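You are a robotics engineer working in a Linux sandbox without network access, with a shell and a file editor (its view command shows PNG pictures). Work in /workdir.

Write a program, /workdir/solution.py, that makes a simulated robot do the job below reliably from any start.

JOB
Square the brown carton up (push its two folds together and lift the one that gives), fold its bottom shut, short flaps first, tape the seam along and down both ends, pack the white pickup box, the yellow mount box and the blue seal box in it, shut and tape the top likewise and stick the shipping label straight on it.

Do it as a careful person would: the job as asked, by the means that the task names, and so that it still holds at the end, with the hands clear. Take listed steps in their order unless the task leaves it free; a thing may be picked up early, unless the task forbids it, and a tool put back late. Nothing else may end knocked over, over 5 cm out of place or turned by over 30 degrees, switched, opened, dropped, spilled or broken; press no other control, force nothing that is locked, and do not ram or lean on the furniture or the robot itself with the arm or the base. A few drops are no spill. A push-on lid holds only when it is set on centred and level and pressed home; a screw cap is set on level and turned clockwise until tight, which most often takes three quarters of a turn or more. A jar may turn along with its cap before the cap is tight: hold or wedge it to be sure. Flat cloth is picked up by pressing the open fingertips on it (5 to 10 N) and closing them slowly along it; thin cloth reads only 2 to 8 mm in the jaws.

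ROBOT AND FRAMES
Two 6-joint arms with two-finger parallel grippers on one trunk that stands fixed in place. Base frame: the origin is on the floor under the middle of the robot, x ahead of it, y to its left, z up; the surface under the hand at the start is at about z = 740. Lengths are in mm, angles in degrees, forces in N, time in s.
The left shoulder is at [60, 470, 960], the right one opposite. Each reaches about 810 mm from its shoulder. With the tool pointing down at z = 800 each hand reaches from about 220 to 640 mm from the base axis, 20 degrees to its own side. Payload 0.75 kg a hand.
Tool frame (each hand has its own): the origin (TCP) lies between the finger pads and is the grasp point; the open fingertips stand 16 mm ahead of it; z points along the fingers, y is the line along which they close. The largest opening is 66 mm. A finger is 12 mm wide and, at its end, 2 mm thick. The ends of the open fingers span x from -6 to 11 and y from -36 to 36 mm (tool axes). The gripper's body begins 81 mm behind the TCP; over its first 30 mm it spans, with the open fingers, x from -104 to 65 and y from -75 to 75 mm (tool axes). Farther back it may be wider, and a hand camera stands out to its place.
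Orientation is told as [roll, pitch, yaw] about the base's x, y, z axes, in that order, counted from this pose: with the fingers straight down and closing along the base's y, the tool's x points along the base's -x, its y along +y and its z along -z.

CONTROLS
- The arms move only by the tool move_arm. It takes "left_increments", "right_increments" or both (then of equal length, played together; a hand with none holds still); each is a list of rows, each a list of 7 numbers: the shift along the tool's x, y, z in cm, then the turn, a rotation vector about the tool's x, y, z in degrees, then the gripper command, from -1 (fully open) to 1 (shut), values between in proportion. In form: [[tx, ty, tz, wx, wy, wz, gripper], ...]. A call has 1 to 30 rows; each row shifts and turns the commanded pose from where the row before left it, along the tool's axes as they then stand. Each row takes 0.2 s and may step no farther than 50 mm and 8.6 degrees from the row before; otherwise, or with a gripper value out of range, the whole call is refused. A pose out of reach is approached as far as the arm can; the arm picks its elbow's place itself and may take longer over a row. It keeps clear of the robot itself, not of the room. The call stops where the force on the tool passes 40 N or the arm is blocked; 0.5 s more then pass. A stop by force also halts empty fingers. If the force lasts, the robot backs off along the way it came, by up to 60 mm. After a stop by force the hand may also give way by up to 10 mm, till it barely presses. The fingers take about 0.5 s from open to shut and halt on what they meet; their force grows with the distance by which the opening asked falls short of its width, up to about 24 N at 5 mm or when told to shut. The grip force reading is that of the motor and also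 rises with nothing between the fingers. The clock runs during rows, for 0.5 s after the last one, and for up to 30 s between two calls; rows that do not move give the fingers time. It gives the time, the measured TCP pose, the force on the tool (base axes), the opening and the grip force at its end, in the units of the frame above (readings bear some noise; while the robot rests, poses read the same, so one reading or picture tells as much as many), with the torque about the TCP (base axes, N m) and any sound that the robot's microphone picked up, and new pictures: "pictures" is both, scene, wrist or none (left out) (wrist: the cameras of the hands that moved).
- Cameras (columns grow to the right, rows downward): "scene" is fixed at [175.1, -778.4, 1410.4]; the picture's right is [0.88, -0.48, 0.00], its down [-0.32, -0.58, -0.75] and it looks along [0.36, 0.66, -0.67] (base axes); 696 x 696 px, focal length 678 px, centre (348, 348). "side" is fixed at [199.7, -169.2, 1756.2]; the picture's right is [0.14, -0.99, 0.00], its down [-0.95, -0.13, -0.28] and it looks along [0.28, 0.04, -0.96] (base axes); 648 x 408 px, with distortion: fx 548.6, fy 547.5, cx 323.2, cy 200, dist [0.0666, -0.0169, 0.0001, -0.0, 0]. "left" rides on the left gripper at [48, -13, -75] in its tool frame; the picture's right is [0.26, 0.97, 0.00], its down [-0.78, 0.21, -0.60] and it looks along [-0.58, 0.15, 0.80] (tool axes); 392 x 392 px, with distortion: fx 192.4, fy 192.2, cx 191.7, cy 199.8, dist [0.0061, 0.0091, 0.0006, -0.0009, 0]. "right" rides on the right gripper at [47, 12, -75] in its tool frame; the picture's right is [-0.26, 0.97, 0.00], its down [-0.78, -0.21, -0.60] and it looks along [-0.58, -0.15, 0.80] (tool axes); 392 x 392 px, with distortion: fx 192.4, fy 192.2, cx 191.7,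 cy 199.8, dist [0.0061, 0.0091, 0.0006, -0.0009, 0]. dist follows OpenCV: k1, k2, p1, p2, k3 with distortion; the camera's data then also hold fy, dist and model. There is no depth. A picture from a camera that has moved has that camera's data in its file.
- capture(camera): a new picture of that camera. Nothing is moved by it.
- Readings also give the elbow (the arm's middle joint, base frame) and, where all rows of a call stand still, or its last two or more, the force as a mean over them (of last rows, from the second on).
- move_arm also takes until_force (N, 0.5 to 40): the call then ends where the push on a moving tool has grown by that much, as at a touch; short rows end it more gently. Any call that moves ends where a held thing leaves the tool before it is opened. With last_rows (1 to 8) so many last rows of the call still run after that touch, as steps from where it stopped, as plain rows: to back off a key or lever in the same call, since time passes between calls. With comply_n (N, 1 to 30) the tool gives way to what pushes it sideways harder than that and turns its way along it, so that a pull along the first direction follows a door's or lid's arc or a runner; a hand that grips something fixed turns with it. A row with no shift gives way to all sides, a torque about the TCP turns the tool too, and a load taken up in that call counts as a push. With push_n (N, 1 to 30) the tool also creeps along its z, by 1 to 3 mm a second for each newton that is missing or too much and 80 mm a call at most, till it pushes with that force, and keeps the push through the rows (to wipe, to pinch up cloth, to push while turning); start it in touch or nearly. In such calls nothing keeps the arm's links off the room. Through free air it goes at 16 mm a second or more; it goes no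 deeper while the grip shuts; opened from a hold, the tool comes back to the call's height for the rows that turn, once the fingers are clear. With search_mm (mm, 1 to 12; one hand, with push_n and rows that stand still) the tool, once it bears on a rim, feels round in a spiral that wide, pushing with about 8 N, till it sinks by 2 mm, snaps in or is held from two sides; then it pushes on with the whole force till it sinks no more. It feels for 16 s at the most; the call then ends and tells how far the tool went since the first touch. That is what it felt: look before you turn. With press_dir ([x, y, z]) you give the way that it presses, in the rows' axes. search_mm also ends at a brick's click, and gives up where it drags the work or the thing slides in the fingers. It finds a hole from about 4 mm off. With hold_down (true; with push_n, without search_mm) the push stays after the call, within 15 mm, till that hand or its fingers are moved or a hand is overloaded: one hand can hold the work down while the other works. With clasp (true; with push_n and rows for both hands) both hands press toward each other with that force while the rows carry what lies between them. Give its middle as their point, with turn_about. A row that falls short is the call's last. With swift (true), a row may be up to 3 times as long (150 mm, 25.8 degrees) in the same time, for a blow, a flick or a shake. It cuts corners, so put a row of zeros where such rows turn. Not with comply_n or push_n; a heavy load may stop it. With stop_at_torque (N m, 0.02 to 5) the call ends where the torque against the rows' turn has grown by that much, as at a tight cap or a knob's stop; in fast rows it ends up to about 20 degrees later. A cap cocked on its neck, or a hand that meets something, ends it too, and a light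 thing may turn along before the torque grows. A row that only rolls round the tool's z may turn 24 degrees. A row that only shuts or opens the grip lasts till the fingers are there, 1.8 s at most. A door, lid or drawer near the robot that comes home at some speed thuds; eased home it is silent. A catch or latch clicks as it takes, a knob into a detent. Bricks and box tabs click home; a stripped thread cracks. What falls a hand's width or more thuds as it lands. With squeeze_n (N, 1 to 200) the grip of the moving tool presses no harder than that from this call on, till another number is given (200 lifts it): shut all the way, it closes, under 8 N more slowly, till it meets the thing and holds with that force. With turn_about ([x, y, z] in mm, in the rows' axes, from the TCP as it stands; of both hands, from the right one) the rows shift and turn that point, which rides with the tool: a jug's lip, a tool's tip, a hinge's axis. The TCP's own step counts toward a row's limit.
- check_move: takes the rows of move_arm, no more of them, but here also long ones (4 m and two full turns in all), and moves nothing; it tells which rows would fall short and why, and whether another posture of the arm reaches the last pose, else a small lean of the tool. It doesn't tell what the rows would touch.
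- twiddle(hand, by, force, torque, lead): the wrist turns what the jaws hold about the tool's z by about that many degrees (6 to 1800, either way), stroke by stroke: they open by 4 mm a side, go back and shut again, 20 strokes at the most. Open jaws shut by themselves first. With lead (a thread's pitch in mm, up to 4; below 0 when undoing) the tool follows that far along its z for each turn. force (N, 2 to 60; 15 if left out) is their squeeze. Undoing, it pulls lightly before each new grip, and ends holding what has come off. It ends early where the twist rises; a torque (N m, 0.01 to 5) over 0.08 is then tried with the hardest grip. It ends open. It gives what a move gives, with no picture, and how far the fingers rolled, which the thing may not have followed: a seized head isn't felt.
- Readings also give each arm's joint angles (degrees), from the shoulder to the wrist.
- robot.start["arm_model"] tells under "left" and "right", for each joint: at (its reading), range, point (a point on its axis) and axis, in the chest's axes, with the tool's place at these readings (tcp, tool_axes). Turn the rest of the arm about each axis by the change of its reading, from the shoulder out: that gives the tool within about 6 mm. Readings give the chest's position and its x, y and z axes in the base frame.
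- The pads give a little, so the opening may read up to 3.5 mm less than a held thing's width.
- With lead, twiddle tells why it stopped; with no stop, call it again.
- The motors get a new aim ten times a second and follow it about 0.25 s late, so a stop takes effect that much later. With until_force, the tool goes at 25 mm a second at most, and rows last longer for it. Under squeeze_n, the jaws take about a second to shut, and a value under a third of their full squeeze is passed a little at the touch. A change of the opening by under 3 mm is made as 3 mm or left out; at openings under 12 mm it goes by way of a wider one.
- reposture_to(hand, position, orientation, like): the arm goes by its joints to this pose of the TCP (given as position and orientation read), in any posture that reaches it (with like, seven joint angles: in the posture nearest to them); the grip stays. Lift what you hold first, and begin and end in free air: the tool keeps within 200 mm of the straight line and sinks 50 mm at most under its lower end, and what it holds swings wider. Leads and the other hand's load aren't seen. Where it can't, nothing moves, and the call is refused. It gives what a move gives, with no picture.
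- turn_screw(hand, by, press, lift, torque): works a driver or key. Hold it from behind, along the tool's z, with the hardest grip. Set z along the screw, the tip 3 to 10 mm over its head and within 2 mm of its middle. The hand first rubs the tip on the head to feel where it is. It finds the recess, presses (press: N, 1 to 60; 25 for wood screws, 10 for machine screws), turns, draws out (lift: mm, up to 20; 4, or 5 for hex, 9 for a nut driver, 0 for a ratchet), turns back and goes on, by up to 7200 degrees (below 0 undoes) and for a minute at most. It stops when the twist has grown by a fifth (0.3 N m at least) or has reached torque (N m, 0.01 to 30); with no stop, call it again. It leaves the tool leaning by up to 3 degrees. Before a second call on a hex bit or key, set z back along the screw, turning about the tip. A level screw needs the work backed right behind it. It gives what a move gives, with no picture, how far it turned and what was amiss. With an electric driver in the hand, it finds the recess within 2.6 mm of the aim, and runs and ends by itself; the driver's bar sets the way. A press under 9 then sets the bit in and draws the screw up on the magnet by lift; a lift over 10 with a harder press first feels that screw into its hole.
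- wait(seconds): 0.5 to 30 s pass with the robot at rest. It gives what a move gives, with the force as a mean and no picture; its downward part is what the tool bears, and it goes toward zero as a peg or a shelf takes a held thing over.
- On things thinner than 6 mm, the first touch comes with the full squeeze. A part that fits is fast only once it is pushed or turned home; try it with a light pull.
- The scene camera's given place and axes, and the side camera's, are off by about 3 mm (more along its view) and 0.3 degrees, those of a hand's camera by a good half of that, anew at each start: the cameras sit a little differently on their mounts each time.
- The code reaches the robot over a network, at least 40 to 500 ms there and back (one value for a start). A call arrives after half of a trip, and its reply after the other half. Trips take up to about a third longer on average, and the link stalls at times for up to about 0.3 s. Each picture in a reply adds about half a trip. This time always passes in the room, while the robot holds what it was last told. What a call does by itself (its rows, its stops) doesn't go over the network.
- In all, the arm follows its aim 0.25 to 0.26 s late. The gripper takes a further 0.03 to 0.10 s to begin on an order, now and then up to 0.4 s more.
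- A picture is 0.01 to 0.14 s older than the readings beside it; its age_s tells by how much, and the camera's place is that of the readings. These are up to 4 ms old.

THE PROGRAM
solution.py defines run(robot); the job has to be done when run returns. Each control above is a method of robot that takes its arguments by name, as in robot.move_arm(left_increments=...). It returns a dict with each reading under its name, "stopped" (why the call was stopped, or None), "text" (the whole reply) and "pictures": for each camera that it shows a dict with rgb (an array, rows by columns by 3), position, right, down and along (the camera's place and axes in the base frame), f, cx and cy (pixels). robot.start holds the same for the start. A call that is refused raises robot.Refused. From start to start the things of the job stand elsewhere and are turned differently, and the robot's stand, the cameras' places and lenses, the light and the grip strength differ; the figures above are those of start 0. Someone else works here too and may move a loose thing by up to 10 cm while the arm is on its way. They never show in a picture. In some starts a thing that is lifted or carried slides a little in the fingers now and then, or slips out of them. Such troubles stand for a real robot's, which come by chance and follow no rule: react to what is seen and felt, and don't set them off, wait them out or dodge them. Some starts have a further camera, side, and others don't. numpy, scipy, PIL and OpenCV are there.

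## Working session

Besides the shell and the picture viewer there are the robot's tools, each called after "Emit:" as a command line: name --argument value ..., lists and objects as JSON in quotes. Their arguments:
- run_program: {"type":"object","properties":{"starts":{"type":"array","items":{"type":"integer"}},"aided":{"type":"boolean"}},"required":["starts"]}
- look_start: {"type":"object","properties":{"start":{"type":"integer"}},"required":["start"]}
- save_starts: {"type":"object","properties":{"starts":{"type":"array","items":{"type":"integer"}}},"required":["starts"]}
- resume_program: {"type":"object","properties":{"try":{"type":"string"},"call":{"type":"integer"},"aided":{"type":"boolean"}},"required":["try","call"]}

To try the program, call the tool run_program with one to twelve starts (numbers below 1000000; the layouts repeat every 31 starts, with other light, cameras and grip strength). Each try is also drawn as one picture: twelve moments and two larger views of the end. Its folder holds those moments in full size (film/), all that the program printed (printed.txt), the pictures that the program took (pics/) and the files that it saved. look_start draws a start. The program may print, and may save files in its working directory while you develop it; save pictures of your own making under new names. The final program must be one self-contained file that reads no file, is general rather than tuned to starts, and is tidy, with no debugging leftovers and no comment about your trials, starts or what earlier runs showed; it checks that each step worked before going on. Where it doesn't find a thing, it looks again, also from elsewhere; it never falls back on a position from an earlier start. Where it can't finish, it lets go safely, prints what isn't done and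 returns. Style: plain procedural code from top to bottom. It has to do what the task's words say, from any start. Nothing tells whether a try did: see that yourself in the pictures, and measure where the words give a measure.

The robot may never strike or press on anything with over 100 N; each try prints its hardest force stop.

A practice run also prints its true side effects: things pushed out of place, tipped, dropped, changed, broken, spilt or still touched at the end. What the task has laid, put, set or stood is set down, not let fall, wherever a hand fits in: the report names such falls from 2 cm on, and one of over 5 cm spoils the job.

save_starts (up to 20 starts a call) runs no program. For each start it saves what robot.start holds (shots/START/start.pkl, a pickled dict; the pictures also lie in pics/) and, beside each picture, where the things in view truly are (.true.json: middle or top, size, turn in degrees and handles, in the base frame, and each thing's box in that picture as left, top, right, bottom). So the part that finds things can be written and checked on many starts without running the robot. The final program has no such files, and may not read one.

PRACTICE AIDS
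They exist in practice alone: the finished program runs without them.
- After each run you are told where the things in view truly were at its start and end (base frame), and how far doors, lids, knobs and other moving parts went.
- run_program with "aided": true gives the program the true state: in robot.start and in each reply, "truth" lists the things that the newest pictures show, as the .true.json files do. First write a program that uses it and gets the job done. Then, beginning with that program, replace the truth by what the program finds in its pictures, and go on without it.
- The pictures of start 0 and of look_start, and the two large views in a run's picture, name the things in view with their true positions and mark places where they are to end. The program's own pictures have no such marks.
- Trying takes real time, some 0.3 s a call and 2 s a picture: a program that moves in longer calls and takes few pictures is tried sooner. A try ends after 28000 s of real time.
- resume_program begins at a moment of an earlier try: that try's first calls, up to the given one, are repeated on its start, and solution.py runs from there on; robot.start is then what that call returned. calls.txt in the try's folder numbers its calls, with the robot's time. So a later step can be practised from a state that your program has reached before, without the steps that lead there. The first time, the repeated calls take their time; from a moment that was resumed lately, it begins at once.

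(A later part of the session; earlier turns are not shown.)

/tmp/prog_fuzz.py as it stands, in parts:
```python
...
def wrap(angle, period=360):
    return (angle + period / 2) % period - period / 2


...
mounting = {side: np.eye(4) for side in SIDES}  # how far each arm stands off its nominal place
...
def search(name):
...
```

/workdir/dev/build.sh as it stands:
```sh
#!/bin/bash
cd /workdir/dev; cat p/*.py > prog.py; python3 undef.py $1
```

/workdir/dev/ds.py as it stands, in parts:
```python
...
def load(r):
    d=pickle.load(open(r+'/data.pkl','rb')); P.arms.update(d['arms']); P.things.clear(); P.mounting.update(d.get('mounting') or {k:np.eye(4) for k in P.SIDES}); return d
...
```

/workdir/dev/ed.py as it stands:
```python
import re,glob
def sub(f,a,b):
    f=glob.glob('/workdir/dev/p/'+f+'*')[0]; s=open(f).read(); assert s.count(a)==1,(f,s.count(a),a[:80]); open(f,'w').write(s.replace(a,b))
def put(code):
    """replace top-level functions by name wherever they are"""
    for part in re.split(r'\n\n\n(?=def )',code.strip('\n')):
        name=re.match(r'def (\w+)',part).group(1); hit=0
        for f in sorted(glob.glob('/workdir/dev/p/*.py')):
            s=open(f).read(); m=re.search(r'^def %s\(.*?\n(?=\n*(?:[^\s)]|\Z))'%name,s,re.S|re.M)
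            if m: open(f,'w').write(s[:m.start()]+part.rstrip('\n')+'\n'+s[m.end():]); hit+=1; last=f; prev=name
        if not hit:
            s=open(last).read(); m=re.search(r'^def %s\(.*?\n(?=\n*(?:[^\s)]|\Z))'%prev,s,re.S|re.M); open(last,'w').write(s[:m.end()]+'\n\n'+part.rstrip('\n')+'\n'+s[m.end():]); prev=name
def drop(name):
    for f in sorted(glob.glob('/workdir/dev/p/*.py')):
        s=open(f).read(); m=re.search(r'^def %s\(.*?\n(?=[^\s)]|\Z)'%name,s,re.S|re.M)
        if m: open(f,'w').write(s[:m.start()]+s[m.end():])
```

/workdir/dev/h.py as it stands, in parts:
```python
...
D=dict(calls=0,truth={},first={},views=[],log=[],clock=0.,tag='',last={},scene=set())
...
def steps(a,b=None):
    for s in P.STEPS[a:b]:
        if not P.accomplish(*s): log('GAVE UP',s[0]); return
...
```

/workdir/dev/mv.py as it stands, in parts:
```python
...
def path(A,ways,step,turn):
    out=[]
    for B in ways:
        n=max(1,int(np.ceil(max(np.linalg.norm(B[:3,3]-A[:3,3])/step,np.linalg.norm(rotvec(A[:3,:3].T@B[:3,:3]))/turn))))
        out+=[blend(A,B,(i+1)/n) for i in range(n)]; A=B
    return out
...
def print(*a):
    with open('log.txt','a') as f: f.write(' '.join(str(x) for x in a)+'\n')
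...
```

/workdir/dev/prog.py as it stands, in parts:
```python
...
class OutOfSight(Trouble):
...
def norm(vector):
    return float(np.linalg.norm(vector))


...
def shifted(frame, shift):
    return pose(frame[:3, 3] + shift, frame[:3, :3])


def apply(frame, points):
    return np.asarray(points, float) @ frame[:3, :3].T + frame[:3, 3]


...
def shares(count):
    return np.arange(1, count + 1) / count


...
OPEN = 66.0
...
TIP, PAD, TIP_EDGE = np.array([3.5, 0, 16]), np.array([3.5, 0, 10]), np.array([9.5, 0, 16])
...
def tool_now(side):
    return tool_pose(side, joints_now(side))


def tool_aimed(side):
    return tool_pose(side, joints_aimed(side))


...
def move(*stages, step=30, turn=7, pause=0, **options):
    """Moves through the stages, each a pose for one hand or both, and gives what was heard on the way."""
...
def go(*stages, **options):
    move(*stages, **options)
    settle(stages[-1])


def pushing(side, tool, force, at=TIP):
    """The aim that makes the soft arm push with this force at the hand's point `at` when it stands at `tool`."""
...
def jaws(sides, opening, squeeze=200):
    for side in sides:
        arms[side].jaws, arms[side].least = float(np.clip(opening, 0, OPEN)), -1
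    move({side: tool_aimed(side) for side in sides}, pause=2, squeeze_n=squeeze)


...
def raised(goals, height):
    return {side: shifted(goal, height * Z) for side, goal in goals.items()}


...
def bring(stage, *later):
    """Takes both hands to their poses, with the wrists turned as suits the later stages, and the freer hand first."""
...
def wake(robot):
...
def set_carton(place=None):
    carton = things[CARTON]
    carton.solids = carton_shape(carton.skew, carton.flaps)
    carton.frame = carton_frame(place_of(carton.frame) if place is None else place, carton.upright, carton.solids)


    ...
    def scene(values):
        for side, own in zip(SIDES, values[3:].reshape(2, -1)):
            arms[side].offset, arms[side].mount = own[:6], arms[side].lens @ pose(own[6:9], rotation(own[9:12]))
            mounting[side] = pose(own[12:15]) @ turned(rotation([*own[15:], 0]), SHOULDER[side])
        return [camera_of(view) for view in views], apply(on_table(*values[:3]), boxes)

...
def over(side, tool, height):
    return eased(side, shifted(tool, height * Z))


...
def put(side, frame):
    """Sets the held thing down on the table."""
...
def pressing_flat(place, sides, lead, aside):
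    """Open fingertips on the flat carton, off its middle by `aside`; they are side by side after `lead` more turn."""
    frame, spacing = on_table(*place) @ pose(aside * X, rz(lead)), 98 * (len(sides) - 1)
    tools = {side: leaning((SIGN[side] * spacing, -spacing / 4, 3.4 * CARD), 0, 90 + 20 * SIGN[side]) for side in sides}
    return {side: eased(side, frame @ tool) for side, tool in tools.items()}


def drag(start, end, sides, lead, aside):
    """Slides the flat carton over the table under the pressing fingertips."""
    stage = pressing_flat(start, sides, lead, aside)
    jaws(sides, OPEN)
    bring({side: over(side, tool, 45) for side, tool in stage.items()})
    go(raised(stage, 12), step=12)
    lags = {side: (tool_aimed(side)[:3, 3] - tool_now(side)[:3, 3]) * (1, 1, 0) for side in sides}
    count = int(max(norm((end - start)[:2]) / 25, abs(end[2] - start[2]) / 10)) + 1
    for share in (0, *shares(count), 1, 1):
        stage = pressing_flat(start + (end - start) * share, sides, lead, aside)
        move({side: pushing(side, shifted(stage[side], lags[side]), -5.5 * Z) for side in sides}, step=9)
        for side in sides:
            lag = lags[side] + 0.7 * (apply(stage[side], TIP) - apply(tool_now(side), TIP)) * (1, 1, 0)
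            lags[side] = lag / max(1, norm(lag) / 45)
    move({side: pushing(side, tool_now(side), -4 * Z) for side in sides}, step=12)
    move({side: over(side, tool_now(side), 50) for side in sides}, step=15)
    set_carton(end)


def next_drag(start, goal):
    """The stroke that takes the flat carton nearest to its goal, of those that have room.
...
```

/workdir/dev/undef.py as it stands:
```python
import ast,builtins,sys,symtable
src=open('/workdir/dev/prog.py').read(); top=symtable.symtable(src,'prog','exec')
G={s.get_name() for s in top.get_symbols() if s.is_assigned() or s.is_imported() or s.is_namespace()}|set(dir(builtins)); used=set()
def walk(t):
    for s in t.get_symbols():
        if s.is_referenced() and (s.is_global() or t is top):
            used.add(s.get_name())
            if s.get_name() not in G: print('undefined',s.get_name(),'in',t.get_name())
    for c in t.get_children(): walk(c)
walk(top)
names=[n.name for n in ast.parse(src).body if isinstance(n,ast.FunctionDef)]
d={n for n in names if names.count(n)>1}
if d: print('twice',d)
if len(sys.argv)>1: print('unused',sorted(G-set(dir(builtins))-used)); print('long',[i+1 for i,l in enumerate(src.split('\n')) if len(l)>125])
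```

```bash
cd /workdir/dev; sed -n 1,200p h.py | cut -c1-200; head -c 1500 ../runs/105_start16/calls.txt | tail -c 600
```

```text
# dev harness: taps the robot, logs, keeps views and truth, checkpoints
import os; os.environ['OMP_NUM_THREADS']=os.environ['OPENBLAS_NUM_THREADS']='1'
import sys,os,pickle,time,traceback,copy,glob,numpy as np,cv2
cv2.setNumThreads(1)
sys.path.insert(0,'/workdir/dev')
import prog as P, lay
from scipy.spatial.transform import Rotation as Rot
np.set_printoptions(suppress=True,precision=0,linewidth=250)
D=dict(calls=0,truth={},first={},views=[],log=[],clock=0.,tag='',last={},scene=set())
def fmt(x):
    if isinstance(x,(float,np.floating)): return '%.2f'%x if abs(x)<1.5 else '%.0f'%x
    if isinstance(x,(np.ndarray,tuple,list)): return '['+' '.join('%.0f'%v if not isinstance(v,str) else v for v in np.ravel(x))+']'
    return str(x)
def log(*a):
    with open('log.txt','a') as f: f.write('%d %.0f '%(D['calls'],D['clock'])+' '.join(map(fmt,a))+'\n')
def _say(t):
    tb=sys.exc_info()[2]; log('SAY',t,str([(x.name,x.lineno) for x in traceback.extract_tb(tb) if x.name!='g'][1:]) if tb else '')
    if tb: scene('trouble')
P.say=_say
class Tap:
    def __init__(s,r): s.r=r; s.start=r.start; s.Refused=r.Refused; s.see(r.start)
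    def see(s,r):
        D['clock']=r.get('clock',D['clock'])
        if r.get('truth') and (r.get('pictures') or not D['last']):
            D['last']={t['name']:t for t in r['truth']}; D['truth'].update(D['last'])
            if D['tag'] in('','find_things'):
                for k,t in D['last'].items(): D['first'].setdefault(k,t)
    def __getattr__(s,n):
        def f(**k):
            r=getattr(s.r,n)(**k); D['calls']+=1; s.see(r)
            D['log'].append((D['calls'],n,D['tag'],{a:b for a,b in r.items() if a not in('pictures','text','truth')},{s:a.sent.copy() for s,a in P.arms.items()}))
            if r.get('stopped'): log('STOP',r['stopped'][:100])
            if r.get('heard') and 'rip' not in str(r['heard']): log('heard',str(r['heard'])[:60])
            return r
        return f
def true_carton(t=None):
    t=t or D['last']; X,Y,Z=np.eye(3); th=next((t['brown carton %s wall'%n]['now'] for n in('left','right') if 'brown carton %s wall'%n in t),87)
    e=np.array([P.cos(th),0,P.sin(th)]); n=np.array([-e[2],0,e[0]]); A=[];B=[]
    for k,m in {'front':-75*e-1.75*Z,'back':75*e+1.75*Z,'left':-110*X+1.75*n,'right':110*X-1.75*n}.items():
        w=t.get('brown carton' if k=='front' else f'brown carton {k} wall')
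        if w: A.append(m); B.append(w['centre'])
        for end,s in(('bottom',-1),('top',1)):
            w=t.get(f'brown carton {k} {end} flap')
            if w and 'pivot' in w: A.append(m+s*Y*P.HINGE[k]); B.append(w['pivot'])
    if len(A)<3: return None,th
    A=np.array(A);B=np.array(B,float); R=Rot.align_vectors(B-B.mean(0),A-A.mean(0))[0].as_matrix(); return P.pose(B.mean(0)-R@A.mean(0),R),th
def carton_text():
    K,th=true_carton(); t=D['last']
    return 'true '+(fmt(P.place_of(K))+' z%.0f'%K[2,3] if K is not None else '')+' sk%.0f '%th+' '.join(n[13]+n.split()[3][0].upper()+'%.0f'%v['now'] for n,v in sorted(t.items(),key=lambda x:x[0].spli
def scene(tag=''):
    p=P.world.robot.capture(camera='scene')['pictures']['scene']; cv2.imwrite('s%04d_%s.jpg'%(D['calls'],tag.replace(' ','_')),p['rgb'][...,::-1]); log('scene',tag,carton_text())
def note(*a):
    if a[0]=='way' and a[1]>=1: return
    x=()
    if a[0]==P.CARTON: x=(carton_text(),)
    elif a[0] in lay.NAMES:
        F=lay.frame(D['truth'],a[0])
        if F is not None:
            e=a[1]-P.place_of(F); e[2]=P.wrap(e[2],360 if a[0]==P.GUN else 90 if 'blue' in a[0] else 180); x=('err',e)
    log(*a,*x)
    if a[0] in D['scene']: scene(a[0])
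P.note=note
_snap=P.snapshot
def snapshot(side,*a,**k):
    v=_snap(side,*a,**k); w=P.SimpleNamespace(**{k:x for k,x in vars(v).items() if k not in('colour','red','green','blue','hidden')})
    w.truth=D['last']; w.tag=D['tag']; w.call=D['calls']; w.hold=getattr(P.arms[side],'hold',None); w.carton=copy.deepcopy(P.things.get(P.CARTON)); D['views'].append(w); return v
P.snapshot=snapshot
def state(): return dict(arms=P.arms,things=P.things,mounting=P.mounting,world={k:v for k,v in vars(P.world).items() if k!='robot'},calls=D['calls'],truth=D['truth'],first=D['first'])
def wrapf(name):
    f=getattr(P,name)
    def g(*a,**k):
        old,D['tag']=D['tag'],name; log('>>',name,*[x for x in a if isinstance(x,str)]); pickle.dump(state(),open('ck%d.pkl'%D['calls'],'wb'))
        try: return f(*a,**k)
        finally: D['tag']=old
    setattr(P,name,g); P.STEPS[:]=[(s[0],g if s[1] is f else s[1],*s[2:]) for s in P.STEPS]
for n in 'find_things make_room pick put drag push_folds_together overbend stand_up swing fold_short_flaps start_back_flap shut_long_flaps run_tape tip_over spread_long_flaps pack stick_label put_gun_
    if hasattr(P,n): wrapf(n)
def restore(robot,run,call):
    d=pickle.load(open(glob.glob(f'/workdir/runs/{run}*')[0]+f'/ck{call}.pkl','rb'))
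    P.arms.update(d['arms']); P.things.update(d['things']); P.mounting.update(d['mounting']); vars(P.world).update(doubtful=[],packing=None,flaws=[],label='on its feeder'); vars(P.world).update(d['wor
    for a in P.arms.values(): vars(a).setdefault('least',-1)
    if P.CARTON in P.things: vars(P.things[P.CARTON]).setdefault('others',[])
    D.update(calls=call,truth=d['truth'],first=d['first'],tag='resumed')
def steps(a,b=None):
    for s in P.STEPS[a:b]:
        if not P.accomplish(*s): log('GAVE UP',s[0]); return
def guard(f):
    def run(robot):
        t=time.time(); r=Tap(robot)
        try: f(r)
        except Exception as e:
            tb=traceback.extract_tb(sys.exc_info()[2]); log('ERROR',str([(x.name,x.lineno) for x in tb[1:] if x.name!='g']),repr(e))
            try: scene('error')
            except Exception: pass
        log('end, real %.0f s, cpu %.0f'%(time.time()-t,time.process_time())); pickle.dump(dict(state(),views=D['views'],log=D['log']),open('data.pkl','wb'))
    return run
def true_roller():
    """true roller place, lean and roll in the seam's frame (aided, takes a scene picture)"""
    r=P.world.robot.capture(camera='scene'); t={x['name']:x for x in r['truth']}; g=t.get('red tape gun')
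    if not g: return ('unseen',)
    K=true_carton(t)[0]; S=P.seam_frame() ; c,h=P.apply(P.inverse(S),[g['centre'],g['handles'][0]])
    G=(P.inverse(S)@P.tool_now('left')@P.arms['left'].hold)[:3,:3]; C,H=np.array([0,0,29.]),np.array([-93,-20,29.])
    zt=P.unit(G[:,2]*(1,1,0))*P.sin(g['tilt'])+P.Z*P.cos(g['tilt'])
    R=Rot.align_vectors([P.unit(h-c),zt],[P.unit(H-C),P.Z],[5,1])[0].as_matrix()
    return 'TRUE',c+R@(P.ROLLER-C),'l%.0f'%P.bearing((-R[2,0],-R[0,0])),'tilt',g['tilt'],'o%.1f'%P.arms['left'].opening,'K',(P.apply(P.inverse(S),K[:3,3])[:2] if K is not None else '')
def watch_roller():
    def n(*a):
        if a[0]=='roller': log('r',a[2],a[4][:9],*true_roller())
        else: note(*a)
    P.note=n
ve_arm
47 86.3 s reposture_to
48 86.8 s capture
49 92.7 s move_arm
50 93.8 s reposture_to
51 94.2 s capture
52 98.2 s move_arm
53 99.3 s reposture_to
54 99.7 s capture
55 103.6 s move_arm
56 104.8 s reposture_to
57 105.2 s capture
58 112.4 s move_arm
59 113.7 s move_arm
60 114.8 s reposture_to
61 121.9 s move_arm
62 123.8 s move_arm
63 125.0 s reposture_to
64 125.4 s capture
65 128.7 s move_arm
66 129.8 s reposture_to
67 130.3 s capture
68 133.8 s move_arm
69 134.9 s reposture_to
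70 135.2 s capture
71 142.4 s move_arm
72 146.5 s move_arm
73 147.6 s reposture_to
74 148.0 s capture
75 151.3 s mo
```

```bash
cd /workdir/dev; grep -n -i "drag\|slide_into\|measure" ../runs/105_start16/log.txt | cut -c1-220 | head -70
```

```text
31:175 358 >> drag
34:199 400 >> drag
37:226 458 >> drag
40:252 515 >> drag
43:279 572 >> drag
46:306 630 >> drag
49:332 686 >> drag
```

```bash
cd /workdir/dev; sed -n 27,56p ../runs/105_start16/log.txt | cut -c1-200; cat > /tmp/dr.py <<'E'
import sys,pickle,numpy as np
sys.path.insert(0,'/workdir/dev')
import h
for run in sys.argv[1:]:
    d=pickle.load(open(f'/workdir/runs/{run}/data.pkl','rb'))
    print(run); k=0
    for c,n,tag,r,sent in d['log']:
        if tag=='drag' and n=='move_arm' and r['left_position'][2]<790 or tag=='drag' and n=='move_arm' and r['right_position'][2]<790:
            print(c,*[(s[0],np.round(r[s+'_position']).astype(int).tolist(),np.round(r[s+'_force']).astype(int).tolist()) for s in('left','right')]); k+=1
            if k>21: break
E
python3 /tmp/dr.py 105_start16 105_start273
```

```text
153 315 blue box [365 101 17] 2 err [1 2 1]
159 325 >> put left
175 358 brown carton [503 -142 -77 3] 1.23 true [501 -146 -78] z746 sk2 
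175 358 stroke [503 -142 -77] [415 -105 -77] [right] 0
175 358 >> drag
199 400 brown carton [424 -104 -75 2] 1.24 true [422 -107 -75] z746 sk2 
199 400 stroke [424 -104 -75] [415 -105 -82] [left right] 0
199 400 >> drag
226 458 brown carton [422 -104 -75 2] 1.24 true [419 -106 -76] z746 sk2 
226 458 stroke [422 -104 -75] [415 -105 -83] [left right] 0
226 458 >> drag
252 515 brown carton [421 -104 -76 2] 1.24 true [418 -107 -77] z746 sk2 
252 515 stroke [421 -104 -76] [415 -105 -83] [left right] 0
252 515 >> drag
279 572 brown carton [418 -105 -79 2] 1.24 true [415 -107 -79] z746 sk2 
279 572 stroke [418 -105 -79] [415 -105 -90] [left right] 0
279 572 >> drag
306 630 brown carton [421 -107 -83 3] 1.24 true [418 -110 -84] z746 sk2 
306 630 stroke [421 -107 -83] [415 -105 -90] [left right] 0
306 630 >> drag
332 686 brown carton [418 -106 -85 3] 1.24 true [416 -109 -85] z746 sk2 
332 686 stroke [418 -106 -85] [415 -105 -90] [left right] 0
332 686 >> drag
359 744 brown carton [419 -107 -87 3] 1.24 true [417 -110 -87] z746 sk2 
359 744 >> push_folds_together
369 769 floor -3 -1.16
370 770 squeeze 0 [-10 -0 -1] [384 -2 3]
371 772 squeeze 6 [-2 -0 -1] [371 -1 3]
372 774 squeeze 13 [-1 -0 -0] [372 0 3]
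373 776 squeeze 22 [-1 2 -0] [372 1 3]
105_start16
179 ('l', [352, 440, 1175], [4, -1, 1]) ('r', [503, -148, 784], [1, 0, 3])
180 ('l', [352, 440, 1175], [4, 0, 2]) ('r', [503, -149, 781], [-2, -1, 3])
181 ('l', [352, 440, 1175], [4, 0, 2]) ('r', [502, -150, 769], [-4, -2, 9])
182 ('l', [352, 440, 1176], [3, 0, 1]) ('r', [493, -150, 769], [14, 6, 3])
183 ('l', [352, 440, 1176], [3, 0, 1]) ('r', [462, -132, 769], [13, 7, 3])
184 ('l', [352, 440, 1176], [3, -1, 1]) ('r', [440, -121, 769], [12, 7, 3])
185 ('l', [352, 440, 1176], [4, 0, 2]) ('r', [416, -110, 769], [11, 6, 2])
186 ('l', [352, 440, 1176], [3, -1, 1]) ('r', [416, -110, 769], [9, 7, 4])
187 ('l', [352, 440, 1176], [2, -1, 1]) ('r', [416, -110, 769], [10, 7, 3])
188 ('l', [352, 440, 1176], [2, 0, 1]) ('r', [416, -110, 769], [-2, -1, 2])
208 ('l', [394, -11, 783], [-11, 17, 2]) ('r', [404, -209, 785], [0, 0, 5])
209 ('l', [396, -15, 783], [1, -1, 2]) ('r', [407, -209, 780], [-2, 0, 3])
210 ('l', [393, -12, 780], [0, 1, 3]) ('r', [406, -210, 779], [6, 6, -3])
211 ('l', [392, -10, 768], [2, -2, 9]) ('r', [404, -212, 769], [1, 0, 7])
212 ('l', [396, -11, 768], [-12, 16, 7]) ('r', [390, -211, 769], [11, 6, -1])
213 ('l', [396, -12, 768], [-10, 16, 7]) ('r', [387, -211, 769], [10, 5, 0])
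214 ('l', [396, -12, 768], [-12, 15, 7]) ('r', [386, -210, 769], [11, 3, 0])
215 ('l', [396, -12, 768], [13, -16, 3]) ('r', [385, -211, 769], [8, 7, -4])
235 ('l', [392, -11, 785], [-12, 15, 2]) ('r', [402, -209, 784], [1, 1, 4])
236 ('l', [391, -11, 781], [-11, 15, 3]) ('r', [402, -208, 782], [-2, -2, 3])
237 ('l', [391, -12, 768], [-2, 4, 7]) ('r', [400, -210, 769], [-5, -2, 7])
238 ('l', [396, -13, 768], [-11, 15, 7]) ('r', [391, -211, 769], [9, 5, -1])
105_start273
187 ('l', [353, 450, 1173], [0, -1, -2]) ('r', [419, -226, 780], [1, 1, 3])
188 ('l', [353, 450, 1173], [1, 0, -1]) ('r', [419, -226, 777], [1, 2, 4])
189 ('l', [353, 450, 1174], [1, -1, -1]) ('r', [417, -228, 768], [-3, -1, 16])
190 ('l', [353, 450, 1174], [3, 1, 3]) ('r', [425, -212, 768], [-4, -8, 14])
191 ('l', [353, 450, 1174], [3, -1, 2]) ('r', [420, -180, 768], [-4, -9, 11])
192 ('l', [353, 450, 1174], [3, -1, 1]) ('r', [415, -153, 768], [-5, -10, 11])
193 ('l', [353, 450, 1174], [2, -1, 1]) ('r', [414, -128, 768], [-6, -11, 13])
194 ('l', [353, 450, 1174], [2, 0, 2]) ('r', [412, -102, 768], [-6, -10, 11])
195 ('l', [353, 450, 1174], [2, 0, 0]) ('r', [411, -77, 768], [-6, -11, 10])
196 ('l', [353, 450, 1174], [2, -1, 2]) ('r', [411, -77, 768], [-6, -11, 10])
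197 ('l', [353, 450, 1174], [2, 0, 1]) ('r', [411, -77, 768], [-6, -10, 10])
198 ('l', [353, 450, 1174], [2, 0, 0]) ('r', [411, -78, 768], [7, 7, 4])
218 ('l', [372, -1, 779], [-10, 16, 2]) ('r', [403, -180, 777], [-1, 0, 4])
219 ('l', [370, -1, 779], [-6, 10, 0]) ('r', [403, -180, 777], [-2, -1, 4])
220 ('l', [369, 0, 768], [5, -7, 14]) ('r', [403, -180, 768], [-4, -4, 19])
221 ('l', [377, -1, 768], [-12, 16, 10]) ('r', [397, -182, 768], [7, 2, 10])
222 ('l', [398, 5, 768], [-12, 13, 8]) ('r', [382, -177, 768], [6, -2, 9])
223 ('l', [400, 6, 768], [-11, 14, 6]) ('r', [380, -176, 768], [9, 0, 10])
224 ('l', [406, 10, 768], [3, -4, 6]) ('r', [370, -168, 768], [9, 1, 8])
225 ('l', [406, 10, 770], [-12, 15, 2]) ('r', [372, -166, 769], [-6, -6, 2])
```

```bash
cd /workdir/dev; cat > /tmp/dr.py <<'E'
import sys,pickle,glob,re,numpy as np
sys.path.insert(0,'/workdir/dev')
import h
P=h.P
out=[]
for f in sorted(sum([glob.glob(f'/workdir/runs/{r}_*/data.pkl') for r in sys.argv[1:]],[])):
    d=pickle.load(open(f,'rb')); P.mounting.update(d['mounting'])
    lines=open(f.replace('data.pkl','log.txt')).read().split('\n')
    starts=[i for i,l in enumerate(lines) if '>> drag' in l]
    for i in starts:
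        c0=int(lines[i].split()[0])
        tr=lambda l: np.array(re.search(r'true \[([^\]]*)\]',l)[1].split(),float)
        a=next(tr(l) for l in lines[i::-1] if 'brown carton [' in l and 'true [' in l); 
        nx=next(l for l in lines[i:] if 'brown carton [' in l and 'true [' in l); b=tr(nx); c1=int(nx.split()[0])
        rows=[r for c,n,tag,r,s in d['log'] if c0<c<=c1 and tag=='drag' and n=='move_arm' and r['left_position'][2]<771 and r['right_position'][2]<771]
        if len(rows)>3:
            fz=np.array([[r[s+'_force'][2] for s in('left','right')] for r in rows[1:-1]]).mean(0)
            print(f.split('/')[3],'from %d to %d'%(P.wrap(a[2]+90)-90,P.wrap(b[2]+90)-90),'fz',np.round(fz),'first',[round(rows[0][s+'_force'][2]) for s in('left','right')])
E
python3 /tmp/dr.py 102 105 098 094 2>&1 | tail -60
```

```text
094_start113 from -74 to -89 fz [3. 7.] first [10, 9]
094_start114 from -191 to -158 fz [ 4. 10.] first [11, 9]
094_start114 from -158 to -126 fz [ 4. 10.] first [12, 11]
094_start114 from -126 to -94 fz [3. 9.] first [12, 14]
094_start120 from -99 to -95 fz [ 6. 15.] first [7, 17]
094_start125 from -70 to -86 fz [7. 4.] first [10, 15]
094_start131 from -90 to -90 fz [0. 3.] first [7, 12]
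094_start132 from -80 to -90 fz [7. 1.] first [8, 9]
094_start48 from -65 to -86 fz [7. 4.] first [10, 15]
094_start54 from -112 to -90 fz [4. 2.] first [7, 15]
094_start60 from -95 to -92 fz [ 3. 15.] first [9, 15]
098_start113 from -74 to -90 fz [2. 8.] first [9, 8]
098_start114 from -192 to -158 fz [4. 9.] first [12, 14]
098_start114 from -158 to -128 fz [ 4. 10.] first [12, 9]
098_start114 from -128 to -97 fz [3. 9.] first [11, 10]
098_start114 from -97 to -95 fz [ 3. 11.] first [11, 10]
098_start114 from -95 to -94 fz [ 3. 12.] first [10, 7]
098_start125 from -70 to -87 fz [7. 5.] first [8, 16]
098_start230 from -61 to -87 fz [6. 3.] first [10, 15]
098_start233 from -77 to -78 fz [ 5. -1.] first [9, 9]
098_start233 from -78 to -80 fz [5. 1.] first [9, 8]
098_start233 from -80 to -81 fz [4. 0.] first [8, 5]
098_start233 from -81 to -86 fz [6. 1.] first [6, 7]
098_start237 from -74 to -88 fz [2. 6.] first [11, 9]
098_start29 from -95 to -92 fz [ 3. 13.] first [7, 15]
098_start53 from -82 to -88 fz [5. 3.] first [7, 10]
098_start54 from -112 to -87 fz [3. 3.] first [10, 14]
102_start243 from -90 to -88 fz [2. 8.] first [8, 13]
102_start254 from -108 to -93 fz [ 4. 10.] first [11, 16]
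102_start255 from -90 to -90 fz [-1.  2.] first [5, 8]
102_start256 from -80 to -88 fz [7. 1.] first [8, 8]
102_start257 from -88 to -90 fz [1. 9.] first [8, 11]
102_start259 from -88 to -91 fz [2. 2.] first [10, 8]
102_start260 from -112 to -93 fz [ 6. 11.] first [8, 15]
102_start261 from -61 to -86 fz [6. 3.] first [7, 14]
105_start16 from -75 to -76 fz [ 7. -0.] first [9, 7]
105_start16 from -76 to -77 fz [ 5. -0.] first [7, 7]
105_start16 from -77 to -79 fz [ 4. -1.] first [8, 6]
105_start16 from -79 to -84 fz [ 7. -1.] first [10, 4]
105_start16 from -84 to -85 fz [ 7. -0.] first [8, 4]
105_start16 from -85 to -87 fz [6. 0.] first [9, 11]
105_start254 from -108 to -102 fz [3. 7.] first [11, 13]
105_start254 from -102 to -90 fz [ 4. 11.] first [9, 15]
105_start261 from -61 to -88 fz [5. 3.] first [8, 13]
105_start264 from -77 to -85 fz [6. 3.] first [7, 12]
105_start264 from -85 to -86 fz [7. 3.] first [5, 11]
105_start265 from -65 to -86 fz [7. 6.] first [12, 17]
105_start269 from -194 to -159 fz [ 4. 12.] first [12, 12]
105_start269 from -159 to -126 fz [4. 9.] first [11, 9]
105_start269 from -126 to -92 fz [ 5. 10.] first [10, 13]
105_start271 from -112 to -91 fz [3. 2.] first [9, 15]
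105_start273 from -72 to -91 fz [7. 9.] first [14, 19]
```

```bash
cd /workdir/dev; cat > /tmp/e.py <<'E'
from ed import *
put('''
def drag(start, end, sides, lead, aside):
    """Slides the flat carton over the table under the fingertips, which press on it from the height where they felt it."""
    stage = pressing_flat(start, sides, lead, aside)
    jaws(sides, OPEN)
    bring({side: over(side, tool, 45) for side, tool in stage.items()})
    go(raised(stage, 12), step=12)
    lags = {side: (tool_aimed(side)[:3, 3] - tool_now(side)[:3, 3]) * (1, 1, 0) for side in sides}
    count = int(max(norm((end - start)[:2]) / 25, abs(end[2] - start[2]) / 10)) + 1
    for share in (0, *shares(count), 1, 1):
        stage, press = pressing_flat(start + (end - start) * share, sides, lead, aside), 10 if share else 6
        move({side: pushing(side, shifted(stage[side], lags[side]), -press * Z) for side in sides}, step=9)
        for side in sides:
            short = apply(stage[side], TIP) - apply(tool_now(side), TIP)
            lag = (lags[side] + 0.7 * short) * (1, 1, 0)
            lags[side] = lag / max(1, norm(lag) / 45) - np.clip(short[2], -5, 5) * Z
    move({side: pushing(side, tool_now(side), -4 * Z) for side in sides}, step=12)
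    move({side: over(side, tool_now(side), 50) for side in sides}, step=15)
    set_carton(end)
'''.replace("which press on it from the height where they felt it","which keep a steady push on it"))
E
PYTHONPATH=. python3 /tmp/e.py; ./build.sh x; grep -n "def drag" -A22 prog.py | head -30
cat > ../solution.py <<'E'
import sys; sys.path.insert(0,'/workdir/dev')
from h import *
@guard
def run(robot):
    D['scene']=set()
    P.wake(robot); steps(0,3); scene('end')
E
grep -n "^STEPS" -A14 prog.py; diff ../solution.py ../runs/105_start16/solution.py
```

```text
unused ['box_look', 'run', 'standing']
long []
1467:def drag(start, end, sides, lead, aside):
1468-    """Slides the flat carton over the table under the fingertips, which keep a steady push on it."""
1469-    stage = pressing_flat(start, sides, lead, aside)
1470-    jaws(sides, OPEN)
1471-    bring({side: over(side, tool, 45) for side, tool in stage.items()})
1472-    go(raised(stage, 12), step=12)
1473-    lags = {side: (tool_aimed(side)[:3, 3] - tool_now(side)[:3, 3]) * (1, 1, 0) for side in sides}
1474-    count = int(max(norm((end - start)[:2]) / 25, abs(end[2] - start[2]) / 10)) + 1
1475-    for share in (0, *shares(count), 1, 1):
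1476-        stage, press = pressing_flat(start + (end - start) * share, sides, lead, aside), 10 if share else 6
1477-        move({side: pushing(side, shifted(stage[side], lags[side]), -press * Z) for side in sides}, step=9)
1478-        for side in sides:
1479-            short = apply(stage[side], TIP) - apply(tool_now(side), TIP)
1480-            lag = (lags[side] + 0.7 * short) * (1, 1, 0)
1481-            lags[side] = lag / max(1, norm(lag) / 45) - np.clip(short[2], -5, 5) * Z
1482-    move({side: pushing(side, tool_now(side), -4 * Z) for side in sides}, step=12)
1483-    move({side: over(side, tool_now(side), 50) for side in sides}, step=15)
1484-    set_carton(end)
1485-
1486-
1487-def next_drag(start, goal):
1488-    """The stroke that takes the flat carton nearest to its goal, of those that have room.
1489-
2352:STEPS = [("find the things", find_things), ("make room", make_room), ("square the carton up", square_up),
2353-         ("stand it bottom up", stand_up), ("shut and tape its bottom", shut_and_tape), ("turn it over", turn_over),
2354-         ("pack the boxes", pack_boxes), ("shut and tape its top", shut_and_tape), ("stick the label on", stick_label),
2355-         ("put the tape gun back", put_gun_back), ("take the hands away", lambda: rest(*SIDES))]
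2356-
2357-
2358-def free_hands():
2359-    """Takes the push off both hands, lets go of card, backs them off and puts back what they hold."""
2360-    if CARTON in things:
2361-        world.doubtful = [solid for state in things[CARTON].others for solid in solids_of(state)]
2362-    for side, arm in arms.items():
2363-        with suppress(Trouble):
2364-            move({side: tool_now(side)}, step=10)
2365-            if arm.held is None and arm.opening > arm.jaws + 1.5:
2366-                jaws([side], arm.opening + 30)
2a3,5
> _d=P.drag
> def drag(*a): log('stroke',a[0],a[1],a[2],a[4]); _d(*a)
> P.drag=drag
5d7
<     D['scene']=set()
```

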